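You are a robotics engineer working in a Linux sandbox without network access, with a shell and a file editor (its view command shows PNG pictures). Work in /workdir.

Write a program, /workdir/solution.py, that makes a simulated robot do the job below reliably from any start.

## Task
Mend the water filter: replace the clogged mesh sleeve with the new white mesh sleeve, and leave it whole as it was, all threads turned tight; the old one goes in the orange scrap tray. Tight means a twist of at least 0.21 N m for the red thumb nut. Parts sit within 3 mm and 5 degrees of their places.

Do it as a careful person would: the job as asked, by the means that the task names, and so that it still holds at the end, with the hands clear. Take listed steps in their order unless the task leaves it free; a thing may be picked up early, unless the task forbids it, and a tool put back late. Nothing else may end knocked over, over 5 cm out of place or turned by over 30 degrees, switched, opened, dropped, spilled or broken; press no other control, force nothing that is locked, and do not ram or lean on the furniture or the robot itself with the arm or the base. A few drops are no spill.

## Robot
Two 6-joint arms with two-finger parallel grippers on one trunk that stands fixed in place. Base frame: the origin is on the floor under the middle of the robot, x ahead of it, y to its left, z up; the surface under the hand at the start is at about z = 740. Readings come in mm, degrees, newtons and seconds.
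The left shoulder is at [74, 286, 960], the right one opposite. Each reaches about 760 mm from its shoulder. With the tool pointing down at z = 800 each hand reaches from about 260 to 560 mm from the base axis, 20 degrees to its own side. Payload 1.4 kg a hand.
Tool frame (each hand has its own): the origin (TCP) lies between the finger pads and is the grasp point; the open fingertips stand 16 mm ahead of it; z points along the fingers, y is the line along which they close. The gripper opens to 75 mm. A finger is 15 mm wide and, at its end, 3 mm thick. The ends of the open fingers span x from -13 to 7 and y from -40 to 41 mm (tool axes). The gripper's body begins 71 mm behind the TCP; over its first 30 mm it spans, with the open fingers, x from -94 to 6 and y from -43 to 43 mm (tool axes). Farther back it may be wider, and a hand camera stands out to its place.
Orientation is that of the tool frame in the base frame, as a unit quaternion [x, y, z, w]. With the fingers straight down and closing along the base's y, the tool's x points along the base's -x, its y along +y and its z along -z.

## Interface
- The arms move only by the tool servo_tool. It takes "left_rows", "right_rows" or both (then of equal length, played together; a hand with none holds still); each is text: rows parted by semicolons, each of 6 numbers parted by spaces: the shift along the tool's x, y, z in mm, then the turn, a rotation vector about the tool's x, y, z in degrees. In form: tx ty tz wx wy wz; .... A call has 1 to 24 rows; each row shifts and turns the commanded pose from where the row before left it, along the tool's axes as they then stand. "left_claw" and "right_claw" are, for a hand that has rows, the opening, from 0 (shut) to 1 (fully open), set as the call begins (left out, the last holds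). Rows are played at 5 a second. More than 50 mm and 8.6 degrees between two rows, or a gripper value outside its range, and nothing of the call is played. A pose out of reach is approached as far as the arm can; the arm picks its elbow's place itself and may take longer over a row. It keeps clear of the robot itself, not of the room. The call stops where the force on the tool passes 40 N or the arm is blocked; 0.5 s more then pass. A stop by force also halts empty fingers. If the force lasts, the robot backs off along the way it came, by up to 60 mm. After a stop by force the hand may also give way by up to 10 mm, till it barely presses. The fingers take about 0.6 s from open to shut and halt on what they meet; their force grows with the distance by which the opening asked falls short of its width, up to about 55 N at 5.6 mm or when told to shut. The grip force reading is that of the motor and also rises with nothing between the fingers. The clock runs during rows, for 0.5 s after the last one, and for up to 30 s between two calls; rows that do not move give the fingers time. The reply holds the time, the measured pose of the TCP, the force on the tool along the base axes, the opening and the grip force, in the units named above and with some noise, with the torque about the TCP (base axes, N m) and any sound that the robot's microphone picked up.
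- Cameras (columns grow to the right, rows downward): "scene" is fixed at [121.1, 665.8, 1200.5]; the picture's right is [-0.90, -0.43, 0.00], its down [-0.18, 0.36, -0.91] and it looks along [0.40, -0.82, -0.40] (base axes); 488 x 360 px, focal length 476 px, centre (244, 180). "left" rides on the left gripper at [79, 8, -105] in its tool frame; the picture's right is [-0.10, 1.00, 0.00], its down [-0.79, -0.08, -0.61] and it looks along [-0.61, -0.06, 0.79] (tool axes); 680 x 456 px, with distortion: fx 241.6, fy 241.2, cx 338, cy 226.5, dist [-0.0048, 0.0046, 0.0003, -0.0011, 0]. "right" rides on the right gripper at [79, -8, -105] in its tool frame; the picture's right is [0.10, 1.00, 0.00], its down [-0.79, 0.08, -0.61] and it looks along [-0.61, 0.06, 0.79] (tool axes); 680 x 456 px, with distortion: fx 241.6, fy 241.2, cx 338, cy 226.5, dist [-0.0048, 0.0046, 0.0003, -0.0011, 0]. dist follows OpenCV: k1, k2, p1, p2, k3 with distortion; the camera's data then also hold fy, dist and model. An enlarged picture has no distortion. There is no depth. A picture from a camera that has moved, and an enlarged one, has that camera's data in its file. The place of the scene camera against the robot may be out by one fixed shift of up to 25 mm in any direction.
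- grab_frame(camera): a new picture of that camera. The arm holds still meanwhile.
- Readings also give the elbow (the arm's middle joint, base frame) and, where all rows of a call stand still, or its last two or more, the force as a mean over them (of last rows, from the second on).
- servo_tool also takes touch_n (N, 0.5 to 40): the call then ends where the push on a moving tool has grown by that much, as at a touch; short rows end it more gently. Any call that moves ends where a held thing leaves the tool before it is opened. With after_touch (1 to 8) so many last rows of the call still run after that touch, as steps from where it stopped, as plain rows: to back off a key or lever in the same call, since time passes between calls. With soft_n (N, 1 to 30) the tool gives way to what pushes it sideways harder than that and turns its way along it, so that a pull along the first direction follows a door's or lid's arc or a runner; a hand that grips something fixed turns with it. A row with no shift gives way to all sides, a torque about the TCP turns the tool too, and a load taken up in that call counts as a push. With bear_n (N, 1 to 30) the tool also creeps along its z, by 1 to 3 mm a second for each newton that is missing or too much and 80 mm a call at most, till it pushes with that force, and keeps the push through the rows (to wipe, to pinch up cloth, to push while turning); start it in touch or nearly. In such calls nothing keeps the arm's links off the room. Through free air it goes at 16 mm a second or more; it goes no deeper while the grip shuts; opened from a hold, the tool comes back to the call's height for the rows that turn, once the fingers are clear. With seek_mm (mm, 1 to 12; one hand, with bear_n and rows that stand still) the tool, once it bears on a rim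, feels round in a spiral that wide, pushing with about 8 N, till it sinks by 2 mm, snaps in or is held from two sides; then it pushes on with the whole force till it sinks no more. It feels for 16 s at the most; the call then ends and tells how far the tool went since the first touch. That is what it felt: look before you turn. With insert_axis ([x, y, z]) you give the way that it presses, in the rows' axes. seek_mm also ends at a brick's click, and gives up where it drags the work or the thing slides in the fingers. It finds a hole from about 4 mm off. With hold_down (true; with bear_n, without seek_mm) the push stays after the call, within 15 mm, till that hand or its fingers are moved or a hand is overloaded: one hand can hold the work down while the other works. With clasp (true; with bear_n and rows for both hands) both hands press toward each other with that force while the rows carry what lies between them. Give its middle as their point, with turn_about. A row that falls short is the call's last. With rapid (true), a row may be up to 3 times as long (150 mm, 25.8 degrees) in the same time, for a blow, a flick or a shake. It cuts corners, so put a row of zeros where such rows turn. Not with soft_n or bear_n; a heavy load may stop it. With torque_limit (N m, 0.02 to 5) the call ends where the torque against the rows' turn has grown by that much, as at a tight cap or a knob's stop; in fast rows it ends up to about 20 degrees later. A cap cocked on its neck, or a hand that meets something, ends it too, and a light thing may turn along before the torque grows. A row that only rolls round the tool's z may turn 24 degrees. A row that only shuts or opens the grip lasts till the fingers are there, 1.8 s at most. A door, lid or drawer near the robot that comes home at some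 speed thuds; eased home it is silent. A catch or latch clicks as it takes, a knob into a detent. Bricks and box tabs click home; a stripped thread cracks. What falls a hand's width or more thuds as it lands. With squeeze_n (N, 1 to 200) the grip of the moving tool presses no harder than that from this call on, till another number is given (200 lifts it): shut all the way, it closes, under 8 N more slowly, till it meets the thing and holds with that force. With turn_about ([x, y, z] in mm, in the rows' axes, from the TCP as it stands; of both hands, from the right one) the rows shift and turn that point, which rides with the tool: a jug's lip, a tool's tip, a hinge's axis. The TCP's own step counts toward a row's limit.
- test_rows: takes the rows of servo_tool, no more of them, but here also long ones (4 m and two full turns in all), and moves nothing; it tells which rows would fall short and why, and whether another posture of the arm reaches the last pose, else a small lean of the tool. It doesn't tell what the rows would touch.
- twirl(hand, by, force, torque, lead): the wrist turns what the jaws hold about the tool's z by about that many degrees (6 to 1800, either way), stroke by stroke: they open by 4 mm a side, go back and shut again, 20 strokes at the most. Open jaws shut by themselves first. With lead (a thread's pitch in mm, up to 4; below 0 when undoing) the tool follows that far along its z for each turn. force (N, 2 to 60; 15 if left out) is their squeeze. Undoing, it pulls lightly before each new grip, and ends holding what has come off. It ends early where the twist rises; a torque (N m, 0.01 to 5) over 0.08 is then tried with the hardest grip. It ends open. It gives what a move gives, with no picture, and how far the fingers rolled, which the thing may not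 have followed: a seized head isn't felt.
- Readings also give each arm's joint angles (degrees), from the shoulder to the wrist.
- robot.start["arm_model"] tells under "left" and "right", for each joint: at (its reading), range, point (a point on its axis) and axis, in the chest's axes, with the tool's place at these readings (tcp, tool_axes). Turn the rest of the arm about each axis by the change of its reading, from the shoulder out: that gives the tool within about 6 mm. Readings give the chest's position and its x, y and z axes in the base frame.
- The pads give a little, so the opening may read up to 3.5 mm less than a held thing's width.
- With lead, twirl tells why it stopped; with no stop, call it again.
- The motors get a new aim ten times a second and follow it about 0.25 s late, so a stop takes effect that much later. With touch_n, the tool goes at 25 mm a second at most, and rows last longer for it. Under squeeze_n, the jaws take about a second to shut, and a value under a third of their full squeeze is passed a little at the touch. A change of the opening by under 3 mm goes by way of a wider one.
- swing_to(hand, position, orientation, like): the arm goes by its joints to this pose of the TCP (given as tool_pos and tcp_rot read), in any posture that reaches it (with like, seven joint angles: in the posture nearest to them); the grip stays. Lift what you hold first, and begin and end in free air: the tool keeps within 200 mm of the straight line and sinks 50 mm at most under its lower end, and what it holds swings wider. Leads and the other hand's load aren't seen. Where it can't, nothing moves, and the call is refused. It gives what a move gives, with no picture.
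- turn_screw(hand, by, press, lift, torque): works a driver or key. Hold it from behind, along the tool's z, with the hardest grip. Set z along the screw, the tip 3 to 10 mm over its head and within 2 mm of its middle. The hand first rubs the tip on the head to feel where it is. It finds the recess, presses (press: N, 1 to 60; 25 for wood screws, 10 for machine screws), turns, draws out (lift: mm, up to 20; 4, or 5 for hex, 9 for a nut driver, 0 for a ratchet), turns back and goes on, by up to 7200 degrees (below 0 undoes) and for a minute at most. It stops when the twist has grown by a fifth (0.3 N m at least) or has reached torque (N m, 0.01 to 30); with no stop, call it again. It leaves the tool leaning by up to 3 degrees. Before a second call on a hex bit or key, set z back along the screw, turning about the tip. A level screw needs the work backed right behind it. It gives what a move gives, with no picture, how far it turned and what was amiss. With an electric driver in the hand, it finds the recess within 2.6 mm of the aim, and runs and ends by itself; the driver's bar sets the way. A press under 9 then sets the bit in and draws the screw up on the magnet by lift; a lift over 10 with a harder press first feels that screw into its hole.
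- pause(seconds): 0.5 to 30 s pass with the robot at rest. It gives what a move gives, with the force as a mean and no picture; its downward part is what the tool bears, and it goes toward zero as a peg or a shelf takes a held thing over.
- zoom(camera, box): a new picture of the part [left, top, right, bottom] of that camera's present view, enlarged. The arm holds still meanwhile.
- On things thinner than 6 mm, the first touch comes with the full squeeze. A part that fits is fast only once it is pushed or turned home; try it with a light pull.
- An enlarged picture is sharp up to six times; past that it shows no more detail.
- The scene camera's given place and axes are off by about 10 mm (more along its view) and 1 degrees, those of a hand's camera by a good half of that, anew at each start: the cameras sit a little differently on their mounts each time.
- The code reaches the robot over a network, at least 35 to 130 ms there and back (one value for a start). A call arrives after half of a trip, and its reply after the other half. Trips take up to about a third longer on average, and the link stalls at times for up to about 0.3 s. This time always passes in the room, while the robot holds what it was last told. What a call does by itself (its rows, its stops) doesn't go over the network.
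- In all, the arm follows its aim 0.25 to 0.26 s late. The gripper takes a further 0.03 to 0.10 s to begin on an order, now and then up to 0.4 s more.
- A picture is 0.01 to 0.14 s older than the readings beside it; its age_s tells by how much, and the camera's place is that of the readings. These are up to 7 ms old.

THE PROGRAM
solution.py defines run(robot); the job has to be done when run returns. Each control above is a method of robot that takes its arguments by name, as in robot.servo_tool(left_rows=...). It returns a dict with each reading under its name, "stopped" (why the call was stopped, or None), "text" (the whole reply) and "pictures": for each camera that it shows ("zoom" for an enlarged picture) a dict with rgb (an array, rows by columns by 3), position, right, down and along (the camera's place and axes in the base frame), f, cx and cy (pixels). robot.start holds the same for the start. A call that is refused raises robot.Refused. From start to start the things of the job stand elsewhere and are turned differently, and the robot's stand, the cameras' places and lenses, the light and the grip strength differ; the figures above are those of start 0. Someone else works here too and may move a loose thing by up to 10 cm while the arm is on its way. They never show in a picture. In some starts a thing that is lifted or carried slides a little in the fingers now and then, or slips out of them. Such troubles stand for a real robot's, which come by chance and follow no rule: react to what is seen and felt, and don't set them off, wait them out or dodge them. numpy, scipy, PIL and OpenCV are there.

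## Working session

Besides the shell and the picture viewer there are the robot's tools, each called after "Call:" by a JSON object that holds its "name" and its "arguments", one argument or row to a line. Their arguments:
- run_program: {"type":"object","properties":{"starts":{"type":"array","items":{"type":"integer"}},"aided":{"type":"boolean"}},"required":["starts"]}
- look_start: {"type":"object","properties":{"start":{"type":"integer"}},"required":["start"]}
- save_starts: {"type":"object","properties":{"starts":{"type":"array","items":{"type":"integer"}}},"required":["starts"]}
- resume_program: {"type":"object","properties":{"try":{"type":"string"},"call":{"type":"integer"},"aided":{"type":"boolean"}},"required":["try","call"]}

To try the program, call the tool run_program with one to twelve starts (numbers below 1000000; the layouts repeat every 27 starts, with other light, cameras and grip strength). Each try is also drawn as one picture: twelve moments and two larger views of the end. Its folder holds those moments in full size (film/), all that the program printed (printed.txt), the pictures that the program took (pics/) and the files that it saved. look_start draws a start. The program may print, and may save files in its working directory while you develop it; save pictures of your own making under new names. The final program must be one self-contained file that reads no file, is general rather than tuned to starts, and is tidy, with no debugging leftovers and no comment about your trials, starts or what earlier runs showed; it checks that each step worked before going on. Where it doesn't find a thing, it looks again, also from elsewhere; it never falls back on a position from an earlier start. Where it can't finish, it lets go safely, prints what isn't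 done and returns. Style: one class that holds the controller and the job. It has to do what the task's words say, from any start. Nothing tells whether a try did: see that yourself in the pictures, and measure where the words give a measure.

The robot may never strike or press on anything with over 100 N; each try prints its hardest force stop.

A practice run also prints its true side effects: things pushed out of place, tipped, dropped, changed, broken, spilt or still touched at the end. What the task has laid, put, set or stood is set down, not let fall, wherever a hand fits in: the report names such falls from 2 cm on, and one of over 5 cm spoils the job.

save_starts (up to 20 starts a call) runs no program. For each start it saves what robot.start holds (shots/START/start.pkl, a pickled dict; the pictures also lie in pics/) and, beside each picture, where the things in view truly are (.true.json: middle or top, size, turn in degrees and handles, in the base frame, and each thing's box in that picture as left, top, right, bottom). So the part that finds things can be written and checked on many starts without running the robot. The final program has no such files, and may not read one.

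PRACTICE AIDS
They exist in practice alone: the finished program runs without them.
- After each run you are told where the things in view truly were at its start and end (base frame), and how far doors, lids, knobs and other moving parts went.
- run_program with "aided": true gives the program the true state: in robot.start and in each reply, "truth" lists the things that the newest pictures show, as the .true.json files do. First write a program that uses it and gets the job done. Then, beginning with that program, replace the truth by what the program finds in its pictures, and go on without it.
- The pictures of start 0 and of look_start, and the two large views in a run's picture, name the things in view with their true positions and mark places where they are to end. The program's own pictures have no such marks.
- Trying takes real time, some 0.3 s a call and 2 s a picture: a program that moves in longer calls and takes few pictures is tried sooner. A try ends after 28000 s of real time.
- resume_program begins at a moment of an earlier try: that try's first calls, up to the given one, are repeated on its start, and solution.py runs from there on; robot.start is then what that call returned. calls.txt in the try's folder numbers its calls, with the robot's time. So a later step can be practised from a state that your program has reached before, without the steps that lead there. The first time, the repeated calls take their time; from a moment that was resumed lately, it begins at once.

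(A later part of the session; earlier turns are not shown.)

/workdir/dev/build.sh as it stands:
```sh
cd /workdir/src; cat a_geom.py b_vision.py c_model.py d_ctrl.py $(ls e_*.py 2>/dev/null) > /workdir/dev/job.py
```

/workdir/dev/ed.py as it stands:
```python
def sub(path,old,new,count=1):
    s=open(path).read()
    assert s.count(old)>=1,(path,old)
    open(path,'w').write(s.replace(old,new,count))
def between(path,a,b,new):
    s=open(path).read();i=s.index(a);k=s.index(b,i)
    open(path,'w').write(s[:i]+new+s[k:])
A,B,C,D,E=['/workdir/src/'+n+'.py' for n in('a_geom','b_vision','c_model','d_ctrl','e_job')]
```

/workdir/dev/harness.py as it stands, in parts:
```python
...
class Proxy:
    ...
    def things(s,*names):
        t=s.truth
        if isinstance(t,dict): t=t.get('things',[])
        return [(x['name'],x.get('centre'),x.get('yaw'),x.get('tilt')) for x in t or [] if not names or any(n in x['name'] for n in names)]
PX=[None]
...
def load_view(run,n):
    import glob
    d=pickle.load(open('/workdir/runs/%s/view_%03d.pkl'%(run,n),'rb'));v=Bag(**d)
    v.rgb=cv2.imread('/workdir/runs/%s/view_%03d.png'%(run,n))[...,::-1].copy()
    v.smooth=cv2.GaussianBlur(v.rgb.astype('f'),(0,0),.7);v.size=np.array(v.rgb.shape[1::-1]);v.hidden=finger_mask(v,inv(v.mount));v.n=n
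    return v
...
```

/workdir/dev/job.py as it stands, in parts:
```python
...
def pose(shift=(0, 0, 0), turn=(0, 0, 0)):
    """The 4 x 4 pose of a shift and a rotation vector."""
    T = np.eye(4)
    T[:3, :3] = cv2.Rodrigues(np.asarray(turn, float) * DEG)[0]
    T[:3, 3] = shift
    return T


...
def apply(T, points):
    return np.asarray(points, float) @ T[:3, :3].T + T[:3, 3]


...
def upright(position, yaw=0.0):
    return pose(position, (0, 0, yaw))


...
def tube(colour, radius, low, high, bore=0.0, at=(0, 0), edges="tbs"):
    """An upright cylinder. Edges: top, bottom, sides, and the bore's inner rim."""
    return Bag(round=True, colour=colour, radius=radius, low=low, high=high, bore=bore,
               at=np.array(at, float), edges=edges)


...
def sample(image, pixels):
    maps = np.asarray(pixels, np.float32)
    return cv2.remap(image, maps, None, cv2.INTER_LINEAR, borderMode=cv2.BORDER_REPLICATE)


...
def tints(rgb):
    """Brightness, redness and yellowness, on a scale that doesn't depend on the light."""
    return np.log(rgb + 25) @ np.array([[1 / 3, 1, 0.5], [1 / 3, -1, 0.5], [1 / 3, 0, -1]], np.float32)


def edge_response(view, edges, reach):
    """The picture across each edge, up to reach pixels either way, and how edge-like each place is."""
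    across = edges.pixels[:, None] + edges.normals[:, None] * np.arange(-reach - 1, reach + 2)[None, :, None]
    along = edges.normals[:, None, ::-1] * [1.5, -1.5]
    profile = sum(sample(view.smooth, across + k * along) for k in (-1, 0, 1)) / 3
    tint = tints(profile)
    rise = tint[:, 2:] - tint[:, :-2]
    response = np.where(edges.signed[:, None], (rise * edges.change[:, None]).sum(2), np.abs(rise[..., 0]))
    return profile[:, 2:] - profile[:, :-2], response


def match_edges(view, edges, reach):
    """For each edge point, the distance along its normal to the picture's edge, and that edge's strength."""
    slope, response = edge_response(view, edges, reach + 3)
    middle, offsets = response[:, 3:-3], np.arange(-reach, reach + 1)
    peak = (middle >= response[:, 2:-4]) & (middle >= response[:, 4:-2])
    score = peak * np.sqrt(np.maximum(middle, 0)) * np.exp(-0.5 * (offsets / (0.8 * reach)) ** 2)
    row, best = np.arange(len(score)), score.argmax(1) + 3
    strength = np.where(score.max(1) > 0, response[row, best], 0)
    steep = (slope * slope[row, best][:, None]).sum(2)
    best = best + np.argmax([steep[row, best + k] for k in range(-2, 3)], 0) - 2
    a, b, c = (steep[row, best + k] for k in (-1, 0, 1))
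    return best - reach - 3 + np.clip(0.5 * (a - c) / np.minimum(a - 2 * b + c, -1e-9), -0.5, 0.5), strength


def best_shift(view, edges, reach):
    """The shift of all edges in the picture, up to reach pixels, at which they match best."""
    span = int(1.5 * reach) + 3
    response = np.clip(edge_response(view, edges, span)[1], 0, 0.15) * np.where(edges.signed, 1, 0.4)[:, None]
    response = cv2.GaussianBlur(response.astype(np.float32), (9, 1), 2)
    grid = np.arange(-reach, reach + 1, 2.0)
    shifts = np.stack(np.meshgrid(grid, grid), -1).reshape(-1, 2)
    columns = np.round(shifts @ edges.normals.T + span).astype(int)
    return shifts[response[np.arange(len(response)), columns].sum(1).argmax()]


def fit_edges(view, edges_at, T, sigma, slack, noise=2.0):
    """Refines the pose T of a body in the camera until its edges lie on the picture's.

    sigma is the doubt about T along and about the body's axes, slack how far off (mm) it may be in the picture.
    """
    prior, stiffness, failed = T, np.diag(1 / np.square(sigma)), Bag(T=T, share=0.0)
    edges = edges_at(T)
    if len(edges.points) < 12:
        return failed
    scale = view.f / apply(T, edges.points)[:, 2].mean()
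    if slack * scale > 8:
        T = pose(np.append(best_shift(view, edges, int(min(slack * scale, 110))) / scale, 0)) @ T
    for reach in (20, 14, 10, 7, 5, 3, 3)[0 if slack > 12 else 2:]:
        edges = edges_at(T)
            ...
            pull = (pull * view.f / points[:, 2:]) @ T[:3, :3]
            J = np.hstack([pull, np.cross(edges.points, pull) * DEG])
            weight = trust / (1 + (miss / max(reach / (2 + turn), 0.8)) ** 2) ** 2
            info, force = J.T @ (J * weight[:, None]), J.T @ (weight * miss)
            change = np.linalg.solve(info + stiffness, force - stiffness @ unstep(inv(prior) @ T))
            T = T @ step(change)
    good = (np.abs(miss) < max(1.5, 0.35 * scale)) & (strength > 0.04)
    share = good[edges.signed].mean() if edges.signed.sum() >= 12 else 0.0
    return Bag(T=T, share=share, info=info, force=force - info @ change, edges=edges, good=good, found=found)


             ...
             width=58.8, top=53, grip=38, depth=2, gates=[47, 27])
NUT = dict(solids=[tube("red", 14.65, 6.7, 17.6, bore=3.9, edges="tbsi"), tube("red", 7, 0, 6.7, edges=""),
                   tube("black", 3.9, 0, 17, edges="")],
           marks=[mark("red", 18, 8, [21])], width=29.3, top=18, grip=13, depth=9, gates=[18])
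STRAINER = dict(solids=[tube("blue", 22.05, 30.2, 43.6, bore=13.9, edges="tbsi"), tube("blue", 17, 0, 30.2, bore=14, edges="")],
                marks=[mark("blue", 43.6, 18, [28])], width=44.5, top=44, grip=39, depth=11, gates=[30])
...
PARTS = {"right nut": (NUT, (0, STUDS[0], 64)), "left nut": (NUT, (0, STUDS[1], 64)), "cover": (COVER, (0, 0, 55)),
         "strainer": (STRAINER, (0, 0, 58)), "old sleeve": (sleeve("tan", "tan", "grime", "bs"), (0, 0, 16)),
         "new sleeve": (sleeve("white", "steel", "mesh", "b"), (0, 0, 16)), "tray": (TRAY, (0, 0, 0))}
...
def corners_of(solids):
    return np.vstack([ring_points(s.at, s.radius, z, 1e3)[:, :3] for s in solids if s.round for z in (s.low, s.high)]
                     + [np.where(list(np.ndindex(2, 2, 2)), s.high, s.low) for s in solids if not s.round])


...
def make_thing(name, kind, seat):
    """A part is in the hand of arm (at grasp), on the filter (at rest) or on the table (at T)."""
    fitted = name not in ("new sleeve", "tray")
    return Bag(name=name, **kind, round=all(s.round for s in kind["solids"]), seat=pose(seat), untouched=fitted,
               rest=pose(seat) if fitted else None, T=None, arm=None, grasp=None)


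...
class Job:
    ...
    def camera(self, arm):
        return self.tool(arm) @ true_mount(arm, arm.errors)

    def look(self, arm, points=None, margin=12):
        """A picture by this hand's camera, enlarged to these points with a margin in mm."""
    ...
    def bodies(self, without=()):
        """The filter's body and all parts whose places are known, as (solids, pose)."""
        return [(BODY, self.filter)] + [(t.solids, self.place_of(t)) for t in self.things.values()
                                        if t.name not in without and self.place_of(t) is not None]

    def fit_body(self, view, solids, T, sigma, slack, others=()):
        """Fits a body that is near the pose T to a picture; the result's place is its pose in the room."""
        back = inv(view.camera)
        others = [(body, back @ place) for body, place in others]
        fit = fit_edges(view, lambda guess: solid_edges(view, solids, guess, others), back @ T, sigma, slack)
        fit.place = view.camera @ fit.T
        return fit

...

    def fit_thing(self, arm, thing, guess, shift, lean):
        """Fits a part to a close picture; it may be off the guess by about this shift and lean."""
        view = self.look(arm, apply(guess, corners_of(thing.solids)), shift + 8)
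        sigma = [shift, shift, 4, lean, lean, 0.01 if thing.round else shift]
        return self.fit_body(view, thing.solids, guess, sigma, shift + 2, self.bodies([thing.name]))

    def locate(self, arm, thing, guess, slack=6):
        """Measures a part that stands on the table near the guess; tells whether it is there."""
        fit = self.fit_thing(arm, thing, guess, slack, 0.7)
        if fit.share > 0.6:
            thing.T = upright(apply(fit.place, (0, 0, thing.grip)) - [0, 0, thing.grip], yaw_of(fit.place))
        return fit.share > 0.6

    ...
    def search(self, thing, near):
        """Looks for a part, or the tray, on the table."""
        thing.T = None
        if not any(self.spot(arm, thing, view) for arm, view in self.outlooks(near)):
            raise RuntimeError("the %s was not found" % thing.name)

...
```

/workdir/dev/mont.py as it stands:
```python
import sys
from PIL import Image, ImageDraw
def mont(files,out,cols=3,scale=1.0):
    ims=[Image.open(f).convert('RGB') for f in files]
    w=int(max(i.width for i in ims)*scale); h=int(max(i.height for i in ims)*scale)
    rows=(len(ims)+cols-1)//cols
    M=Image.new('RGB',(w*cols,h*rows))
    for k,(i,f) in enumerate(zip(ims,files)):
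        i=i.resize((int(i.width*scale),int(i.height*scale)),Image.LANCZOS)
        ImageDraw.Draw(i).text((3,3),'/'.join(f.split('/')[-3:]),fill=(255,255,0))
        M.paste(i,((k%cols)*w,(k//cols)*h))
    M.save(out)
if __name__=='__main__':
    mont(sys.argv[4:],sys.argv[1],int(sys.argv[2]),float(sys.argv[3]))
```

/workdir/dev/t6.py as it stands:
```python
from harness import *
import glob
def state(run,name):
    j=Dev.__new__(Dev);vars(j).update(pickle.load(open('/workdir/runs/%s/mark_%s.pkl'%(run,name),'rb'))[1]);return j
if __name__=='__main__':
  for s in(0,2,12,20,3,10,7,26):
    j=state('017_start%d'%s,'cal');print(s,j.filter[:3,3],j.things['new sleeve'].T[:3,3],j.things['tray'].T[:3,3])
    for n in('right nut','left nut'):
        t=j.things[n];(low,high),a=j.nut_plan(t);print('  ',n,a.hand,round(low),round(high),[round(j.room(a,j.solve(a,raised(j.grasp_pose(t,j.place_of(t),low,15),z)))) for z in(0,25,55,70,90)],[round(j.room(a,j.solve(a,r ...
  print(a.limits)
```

View /workdir/dev/m.png

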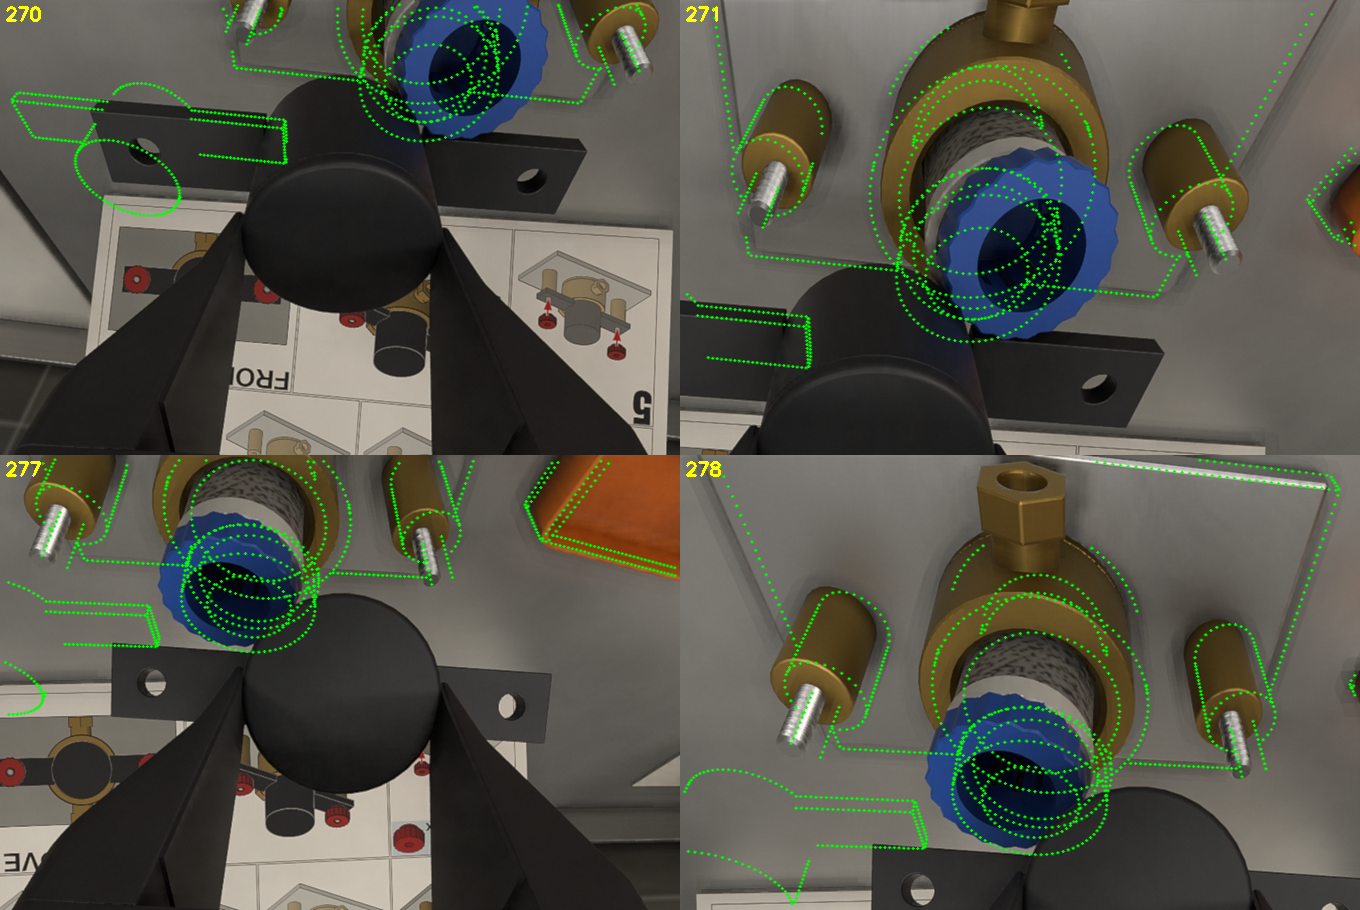

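```bash
cd /workdir; cat > dev/scan.py <<'E'
import sys,glob,re,numpy as np,collections
sh=collections.defaultdict(list)
for f in sorted(glob.glob('/workdir/runs/%s*/fits.txt'%sys.argv[1])):
    run=f.split('/')[-2]
    if run.split('start')[1] in sys.argv[2:]: continue
    cal=int(re.search(r'MARK cal (\d+)',open(f.replace('fits','printed')).read()).group(1))
    for l in open(f):
        m=re.match(r'(\d+) (.*?) ([\d.]+) lean ([\d.]+) d \[(.*?)\]',l);n,name,s,lean=int(m[1]),m[2],float(m[3]),float(m[4]);d=np.array(m[5].split(),float)
        if n<=cal: continue
        sh[name].append((s,lean,np.linalg.norm(d)))
        if s<0.66 and name!='strainer' or name[-1]=='*' and (np.linalg.norm(d)>3 or lean>4): print(run,l.strip()[:100])
for k,v in sh.items(): print(k,len(v),'share',np.percentile(np.array(v)[:,0],[0,5,50]).round(2),'lean',np.percentile(np.array(v)[:,1],[50,95,100]).round(1),'d',np.percentile(np.array(v)[:,2],[50,95,100]).round(1))
E
python3 dev/scan.py 018 8
```

```text
018_start13 214 new sleeve 0.44 lean 0.5 d [1.8 5.3 5.1] at [ 322.9 -176.6  750.9] yaw -0.0
018_start13 222 new sleeve 0.12 lean 2.3 d [3.  4.4 4.2] at [ 454.2 -118.9  755.6] yaw -0.4
018_start27 200 filter 0.58 lean 0.6 d [ 0.6 -5.8 -1.2] at [ 517.7 -111.7  738.7] yaw 2.7
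018_start27 201 filter 0.59 lean 1.1 d [ 1.5 -5.8 -1.4] at [ 518.6 -111.8  738.5] yaw 2.5
018_start29 225 new sleeve 0.03 lean 0.1 d [5.5 7.7 2.9] at [ 523.5 -286.3  741.6] yaw -0.0
018_start29 233 new sleeve 0.10 lean 1.4 d [-2.3 -4.6 -3.4] at [ 489.2 -120.5  751.3] yaw 2.0
018_start4 323 right nut 0.00 lean 0.0 d [ 0. -0. -0.] at [314.3  30.7 741.6] yaw -130.3
018_start4 331 right nut 0.01 lean 0.4 d [ 2.  -4.   1.6] at [448.   55.7 810.5] yaw 0.0
018_start47 220 new sleeve 0.64 lean 0.3 d [ 1.1 -0.6  2.5] at [ 477.2 -191.5  742.6] yaw -0.0
018_start47 223 new sleeve 0.58 lean 0.2 d [-0.7  0.1 -0.4] at [ 476.9 -191.3  742.2] yaw -0.0
018_start47 231 new sleeve 0.37 lean 0.7 d [ 2.2 -2.  -0.9] at [498.7  49.  755.1] yaw -2.0
018_start47 235 new sleeve 0.64 lean 0.2 d [3.6 2.6 2.7] at [ 479.8 -189.9  739.7] yaw -0.0
018_start47 248 new sleeve* 0.57 lean 2.1 d [ 0.2  0.3 -1.1] at [494.3  51.9 815.3] yaw 24.8
018_start47 249 new sleeve* 0.57 lean 2.1 d [ 0.2  0.3 -1.1] at [494.3  51.9 815.3] yaw 24.8
018_start47 260 new sleeve* 0.64 lean 0.7 d [ 0.   0.  -0.3] at [499.7  54.3 803. ] yaw 24.5
018_start47 398 right nut 0.64 lean 0.5 d [ 0.  0. -0.] at [497.3 121.4 826.8] yaw -85.5
filter 385 share [0.58 0.79 0.93] lean [0.2 0.5 1.1] d [0.9 2.8 7.4]
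right nut* 69 share [0.73 0.77 0.86] lean [0.4 0.9 1.3] d [0.2 2.  2.5]
right nut 172 share [0.   0.71 0.84] lean [0.3 1.  1.7] d [0.6 1.7 4.7]
cover* 87 share [0.83 0.86 0.98] lean [0.7 1.1 1.3] d [0.  1.2 2.7]
cover 44 share [0.98 0.98 0.99] lean [0.3 0.6 0.6] d [0.5 1.6 2.2]
strainer* 60 share [0.72 0.75 0.82] lean [0.5 0.9 1. ] d [0.4 1.7 2.8]
strainer 44 share [0.63 0.64 0.7 ] lean [0.4 1.5 1.5] d [1.  1.9 2.7]
old sleeve* 23 share [0.72 0.74 0.8 ] lean [0.6 0.9 0.9] d [0.2 1.5 1.7]
old sleeve 11 share [0.82 0.84 0.93] lean [0.4 0.7 0.8] d [0.9 3.5 4.5]
new sleeve 43 share [0.03 0.15 0.97] lean [0.4 0.8 2.3] d [1.3 7.5 9.9]
new sleeve* 37 share [0.57 0.63 1.  ] lean [0.5 1.6 2.1] d [0.1 1.3 1.7]
```

```bash
cd /workdir; r=runs/018_start; python3 dev/mont.py dev/m.png 4 0.62 ${r}13/fit_214_1.jpg ${r}47/fit_223_1.jpg ${r}47/fit_248_1.jpg ${r}27/fit_200_1.jpg ${r}47/fit_398_1.jpg ${r}6/fit_259_1.jpg $(awk '$2=="strainer"{printf "runs/018_start6/fit_%03d_1.jpg\n",$1}' ${r}6/fits.txt | sed -n 2p) $(awk '$2=="strainer*"{printf "runs/018_start6/fit_%03d_1.jpg\n",$1}' ${r}6/fits.txt | sed -n 4p) ${r}29/fit_{354,355,470,472}_1.jpg; awk '$1>=340 && $1<=412' ${r}29/fits.txt | cut -c1-100
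```

```text
340 right nut 0.77 lean 0.3 d [-0.8 -0.  -0.7] at [356.4 -45.8 741. ] yaw -68.3
343 right nut 0.83 lean 0.2 d [ 0.4 -0.1 -0.1] at [356.8 -45.9 740.9] yaw -68.3
347 right nut 0.87 lean 0.3 d [-0.6  0.7  0.1] at [359.1 -42.7 758.8] yaw -68.3
351 right nut 0.81 lean 0.2 d [-0. -0. -0.] at [489.9 -41.6 843.9] yaw -77.3
352 filter 0.96 lean 0.3 d [ 0.3  1.1 -0.2] at [ 493.9 -112.4  740.1] yaw 1.8
355 right nut 0.81 lean 0.6 d [-0. -0.  0.] at [491.1 -43.2 826. ] yaw -77.4
356 filter 0.97 lean 0.2 d [0.  0.1 0.3] at [ 493.9 -112.9  740.8] yaw 1.8
359 right nut 0.78 lean 0.7 d [ 0.  0. -0.] at [490.9 -43.2 829.6] yaw -77.5
360 filter 0.96 lean 0.2 d [-0.2  0.6 -0.3] at [ 493.5 -112.5  740.7] yaw 1.8
365 right nut 0.77 lean 0.6 d [ 0.1  0.2 -0.1] at [489.1 -42.9 824.3] yaw -77.7
366 filter 0.96 lean 0.1 d [ 0.6 -0.6 -0.3] at [ 493.9 -113.4  740.6] yaw 1.8
371 right nut 0.78 lean 0.2 d [ 0.3  0.2 -0.2] at [490.3 -45.  823.2] yaw -77.7
372 filter 0.96 lean 0.3 d [-0.1  0.8  0.2] at [ 493.8 -112.8  741. ] yaw 1.8
375 right nut 0.80 lean 0.7 d [-0.1 -0.2  0.1] at [490.6 -42.9 826.4] yaw -77.4
376 filter 0.92 lean 0.2 d [ 0.6 -0.2 -0.9] at [ 494.1 -113.3  740.3] yaw 1.8
379 right nut 0.79 lean 0.6 d [-0.2 -0.1  0.1] at [491.8 -43.1 833.6] yaw -77.5
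380 filter 0.95 lean 0.3 d [ 0.3  0.3 -0.3] at [ 494.3 -113.3  740.2] yaw 1.8
385 right nut 0.82 lean 0.3 d [-0. -0. -0.] at [495.1 -42.8 831.2] yaw -77.7
386 filter 0.91 lean 0.2 d [-0.5  1.  -0.4] at [ 493.7 -112.7  740.1] yaw 1.9
391 right nut 0.80 lean 0.1 d [ 0.1  0.1 -0.1] at [492.9 -42.5 829.6] yaw -78.0
392 filter 0.95 lean 0.3 d [ 0.   0.1 -0.1] at [ 493.8 -112.9  740.3] yaw 1.9
395 right nut 0.82 lean 0.2 d [ 0.1  0.1 -0.1] at [492.7 -42.6 835.6] yaw -77.9
396 filter 0.94 lean 0.2 d [ 0.4  0.4 -0. ] at [ 494.1 -112.9  740.6] yaw 1.9
399 right nut 0.82 lean 0.2 d [ 0.1  0.1 -0.1] at [490.  -43.2 827.6] yaw -77.9
400 filter 0.94 lean 0.3 d [-0.1  0.7 -0.3] at [ 493.9 -112.5  740.6] yaw 1.9Traceback (most recent call last):
  File "/workdir/dev/mont.py", line 14, in <module>
    mont(sys.argv[4:],sys.argv[1],int(sys.argv[2]),float(sys.argv[3]))
    ~~~~^^^^^^^^^^^^^^^^^^^^^^^^^^^^^^^^^^^^^^^^^^^^^^^^^^^^^^^^^^^^^^
  File "/workdir/dev/mont.py", line 4, in mont
    ims=[Image.open(f).convert('RGB') for f in files]
         ~~~~~~~~~~^^^
    fp = builtins.open(filename, "rb")
FileNotFoundError: [Errno 2] No such file or directory: 'runs/018_start29/fit_354_1.jpg'
```

View /workdir/dev/m.png

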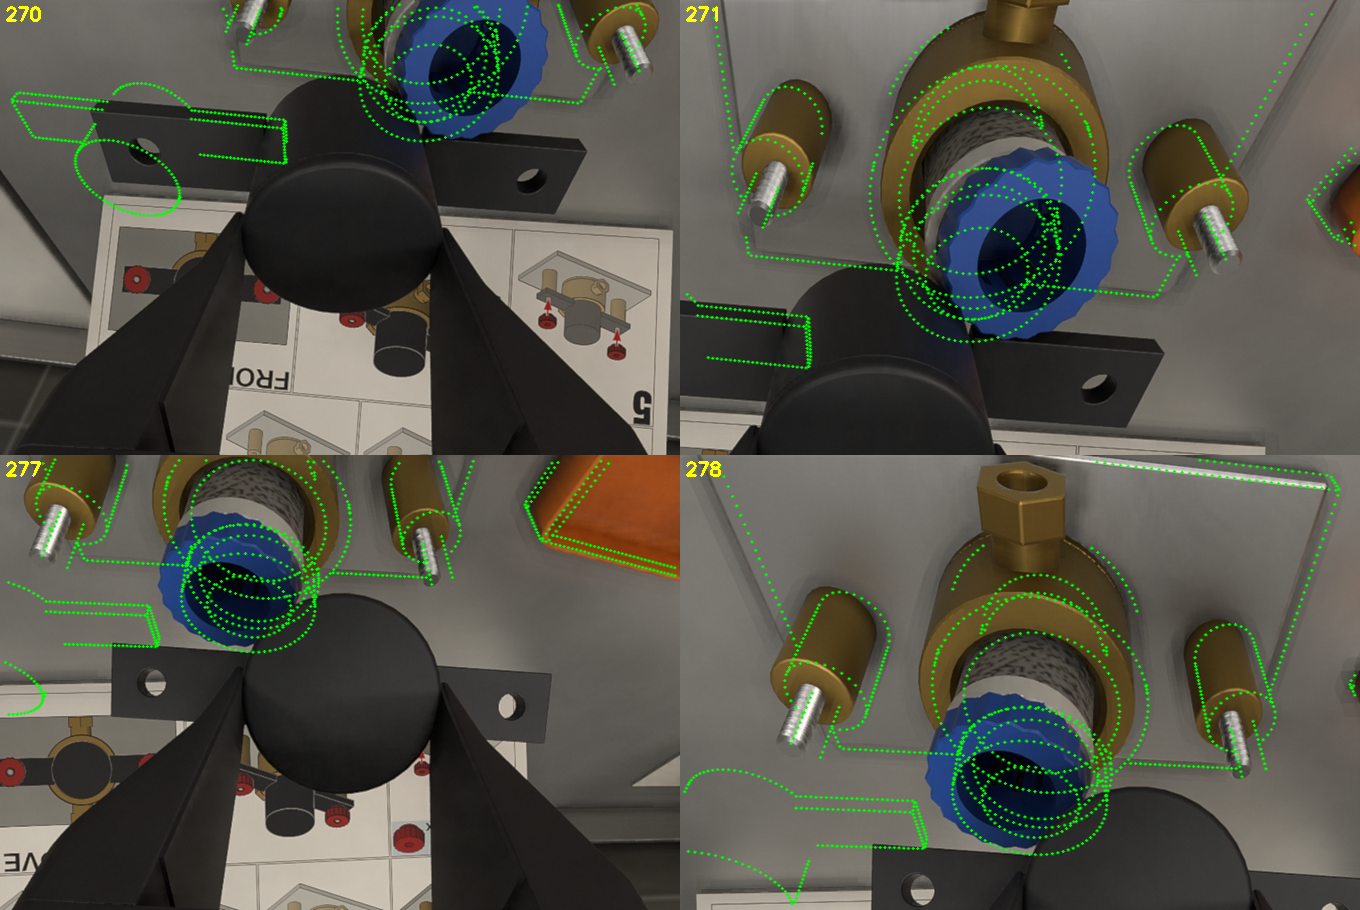

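```bash
cd /workdir; sed -i "s/for f in files\]/for f in files if __import__('os').path.exists(f)];files=[f for f in files if __import__('os').path.exists(f)]/" dev/mont.py; r=runs/018_start; python3 dev/mont.py dev/m.png 4 0.62 ${r}13/fit_214_1.jpg ${r}47/fit_223_1.jpg ${r}47/fit_248_1.jpg ${r}27/fit_200_1.jpg ${r}47/fit_398_1.jpg ${r}6/fit_259_1.jpg $(awk '$2=="strainer"{printf "runs/018_start6/fit_%03d_1.jpg\n",$1}' ${r}6/fits.txt | sed -n 2p) $(awk '$2=="strainer*"{printf "runs/018_start6/fit_%03d_1.jpg\n",$1}' ${r}6/fits.txt | sed -n 4p) ${r}29/fit_{355,356,471,472}_1.jpg && echo ok
```

```text
ok
```

View /workdir/dev/m.png

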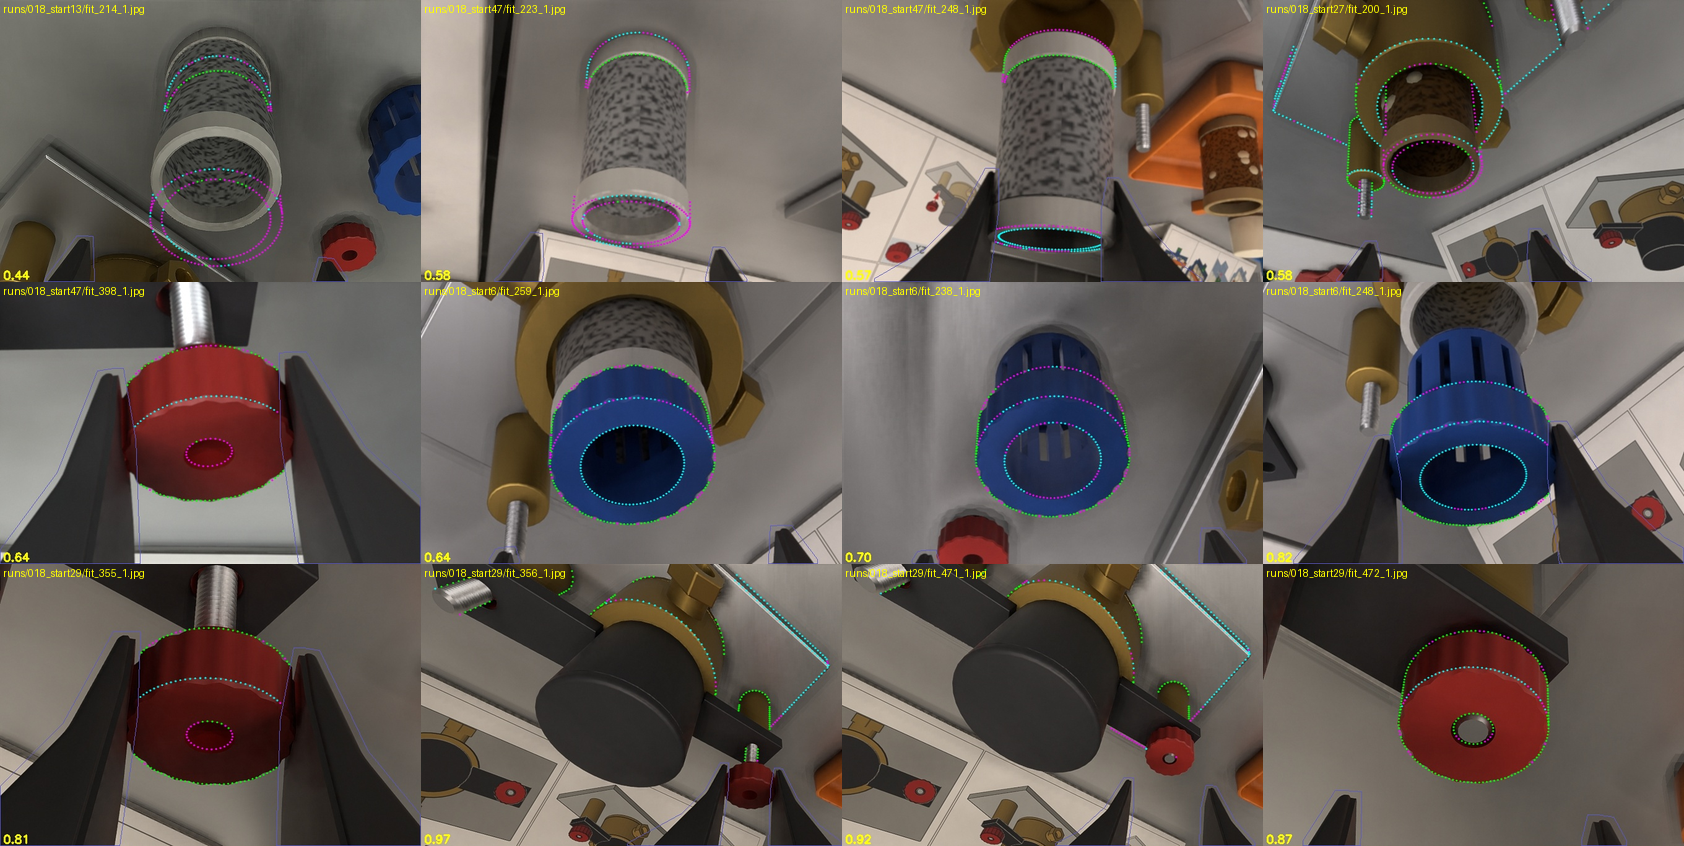

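```bash
cd /workdir; export OMP_NUM_THREADS=1; cp dev/job.py dev/job_old.py; cat > dev/t11.py <<'E'
from t6 import *
import re,importlib
PX[0]=None
def cases(name,least):
    out=[]
    for f in sorted(glob.glob('/workdir/runs/018*/fits.txt')):
        run=f.split('/')[-2];seen=set()
        if run.endswith('start8'): continue
        for l in open(f):
            m=re.match(r'(\d+) (.*?) ([\d.]+) lean ([\d.]+) d \[(.*?)\] at \[(.*?)\] yaw (.*)',l)
            if m[2]==name and float(m[3])>=least and int(m[1])>45: out.append((run,int(m[1]),upright(np.array(m[6].split(),float),float(m[7]))))
    return out
if __name__=='__main__':
  j=state('018_start6','s5');rng=np.random.default_rng(0);j.things={n:make_thing(n,*p) for n,p in PARTS.items()}
  j.bodies=lambda w=():[]
  for name,step_ in(('new sleeve',1),('new sleeve*',2),('strainer',4),('right nut',12),('cover',5),('old sleeve',2)):
    t=j.things[name.strip('*')];errs=[];sh=[];t0=time.time()
    for run,n,T in cases(name,.56)[::step_]:
        v=load_view(run,n);j.look=lambda *a:v
        ref=Job.fit_body(j,v,t.solids,T,[6,6,4,.7,.7,3],2)
        j.fit_body=lambda *a:Job.fit_body(j,*a)
        for k in range(4):
            f=j.fit_thing(None,t,pose(rng.normal(0,4,3))@T,6,.7)
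            errs.append(np.linalg.norm(f.place[:3,3]-ref.place[:3,3]));sh.append(f.share)
            if errs[-1]>2.5 and len(sys.argv)>1: print('   ',run,n,'%.2f %.2f'%(ref.share,f.share),(f.place-ref.place)[:3,3])
    errs,sh=np.array(errs),np.array(sh);bad=errs>2.5
    print(name,len(errs),'bad',bad.sum(),'bad shares',np.sort(sh[bad])[::-1][:6],'good shares',np.percentile(sh[~bad],[0,5,50]),'%.2fs'%((time.time()-t0)/len(errs)))
E
cd dev; python3 t11.py
PYTHONPATH=. python3 - <<'EOF'
from ed import *
between(B,'def edge_response','def match_edges','''def edge_response(view, edges, reach, run=1):
    """The picture across each edge, up to reach pixels either way, and how edge-like each place is over a run of points."""
    across = edges.pixels[:, None] + edges.normals[:, None] * np.arange(-reach - 1, reach + 2)[None, :, None]
    along = edges.normals[:, None, ::-1] * [1.5, -1.5]
    profile = sum(sample(view.smooth, across + k * along) for k in (-1, 0, 1)) / 3
    tint = tints(profile)
    rise = cv2.blur(tint[:, 2:] - tint[:, :-2], (1, run))
    response = np.where(edges.signed[:, None], (rise * edges.change[:, None]).sum(2), np.abs(rise[..., 0]))
    return profile[:, 2:] - profile[:, :-2], response


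''')
sub(B,'''    response = np.clip(edge_response(view, edges, span)[1], 0, 0.15) * np.where(edges.signed, 1, 0.4)[:, None]
''','''    response = np.clip(edge_response(view, edges, span, 5)[1], -0.05, 0.15) * np.where(edges.signed, 1, 0.5)[:, None]
''')
sub(B,'''    return Bag(T=T, share=share, info''','''    return Bag(T=T, share=share, score=share + good.mean(), info''')
sub(B,'Bag(T=T, share=0.0)','Bag(T=T, share=0.0, score=0.0)')
sub(C,'''tube("red", 7, 0, 6.7, edges=""),
                   tube("black", 3.9, 0, 17, edges="")],''','''tube("red", 7, 0, 6.7, edges="")],''')
sub(C,'tube("blue", 17, 0, 30.2, bore=14, edges="")','tube("blue", 17.6, 0, 30.2, bore=14, edges="")')
between(E,'    def fit_thing','    def locate','''    def fit_thing(self, arm, thing, guess, shift, lean):
        """Fits a part to a close picture; it may be off the guess by about this shift and lean."""
        view = self.look(arm, apply(guess, corners_of(thing.solids)), shift + 8)
        sigma = [shift, shift, max(shift, 4), lean, lean, 0.01 if thing.round else shift]
        ray = guess[:3, 3] - view.camera[:3, 3]
        fits = []
        for farther in (0, 1.5, -1.5):
            start = pose(farther * shift * ray / np.linalg.norm(ray)) @ guess
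            fits.append(self.fit_body(view, thing.solids, start, sigma, shift + 4, self.bodies([thing.name])))
        return max(fits, key=lambda fit: fit.score + 0.03 * (fit is fits[0]))

''')
EOF
bash build.sh; python3 t11.py v
```

```text
new sleeve 152 bad 32 bad shares [1.   0.72 0.7  0.65 0.64 0.63] good shares [0.35 0.4  0.97] 0.07s
new sleeve* 76 bad 30 bad shares [1.   0.89 0.88 0.81 0.79 0.79] good shares [0.37 0.84 1.  ] 0.05s
strainer 44 bad 1 bad shares [0.22] good shares [0.59 0.6  0.7 ] 0.07s
right nut 60 bad 10 bad shares [0.81 0.48 0.44 0.41 0.37 0.26] good shares [0.74 0.77 0.85] 0.08s
cover 36 bad 1 bad shares [0.46] good shares [0.94 0.94 0.99] 0.08s
old sleeve 24 bad 13 bad shares [0.4  0.39 0.38 0.37 0.37 0.36] good shares [0.39 0.4  0.53] 0.08s
    018_start11 216 0.97 0.37 [-8.87 -2.66  6.92]
    018_start29 237 1.00 0.64 [-3.13 -0.47  6.58]
    018_start29 261 0.43 0.20 [ 5.73  4.76 -7.47]
    018_start30 209 0.96 0.51 [ 0.37 -3.12  6.2 ]
    018_start37 233 0.40 0.38 [ 3.23 -4.99 -3.13]
    018_start39 223 0.97 0.67 [-1.72  3.08  5.32]
    018_start39 226 0.95 0.68 [-1.37  2.67  4.33]
    018_start4 236 0.44 0.23 [-11.94  -6.45  -5.1 ]
    018_start47 223 0.58 1.00 [ 4.07  1.54 -5.2 ]
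    018_start47 223 0.58 1.00 [ 4.54  1.69 -6.02]
    018_start47 223 0.58 1.00 [ 4.54  1.66 -6.  ]
    018_start47 223 0.58 1.00 [ 4.54  1.69 -6.03]
    018_start47 239 1.00 0.57 [-5.2  -1.8   6.73]
    018_start9 207 0.97 0.57 [-2.    2.65  4.47]
new sleeve 152 bad 14 bad shares [1.   1.   1.   1.   0.68 0.67] good shares [0.35 0.41 0.97] 0.15s
    018_start11 230 1.00 1.00 [-0.73 -0.58  2.38]
    018_start11 230 1.00 0.87 [-12.97 -11.15  11.76]
    018_start30 213 0.99 0.68 [ 0.28 -2.82  4.04]
    018_start37 219 1.00 1.00 [-0.47  0.41  3.64]
    018_start47 249 0.82 0.23 [ 5.42 -5.46 -0.3 ]
    018_start6 216 0.90 0.41 [ 2.22  8.97 -5.32]
new sleeve* 76 bad 6 bad shares [1.   1.   0.87 0.68 0.41 0.23] good shares [0.78 0.87 1.  ] 0.13s
strainer 44 bad 0 bad shares [] good shares [0.6  0.62 0.7 ] 0.16s
    018_start6 413 0.80 0.44 [ 2.51 -0.5  -2.26]
right nut 60 bad 1 bad shares [0.44] good shares [0.27 0.81 0.9 ] 0.17s
cover 36 bad 0 bad shares [] good shares [0.94 0.94 0.99] 0.15s
    018_start11 209 0.53 0.17 [-3.69  4.97 -7.71]
    018_start30 200 0.39 0.39 [ 1.38 -0.35  9.12]
    018_start30 200 0.39 0.41 [ 3.44  0.2  -9.04]
    018_start30 200 0.39 0.25 [-3.33  0.24  8.96]
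    018_start30 200 0.39 0.40 [ 3.44 -0.3   4.01]
    018_start39 220 0.42 0.21 [0.12 3.28 7.79]
    018_start39 220 0.42 0.37 [ 3.98 -0.15  3.43]
    018_start39 220 0.42 0.26 [4.75 2.58 3.93]
    018_start39 220 0.42 0.34 [ 1.55 -0.35  8.81]
    018_start47 215 0.38 0.36 [ 4.15 -0.26  3.27]
    018_start47 215 0.38 0.33 [ 4.61 -0.41  1.11]
    018_start47 215 0.38 0.37 [ 5.14 -0.25  0.99]
    018_start47 215 0.38 0.35 [ 3.14 -0.25  5.56]
    018_start9 202 0.43 0.36 [ 3.35 -0.28  4.58]
    018_start9 202 0.43 0.33 [ 1.01 -0.31 10.04]
    018_start9 202 0.43 0.34 [ 1.85 -0.35  8.02]
    018_start9 202 0.43 0.20 [-4.31 -7.29 12.79]
old sleeve 24 bad 17 bad shares [0.41 0.4  0.39 0.37 0.37 0.36] good shares [0.53 0.53 0.68] 0.15s
```

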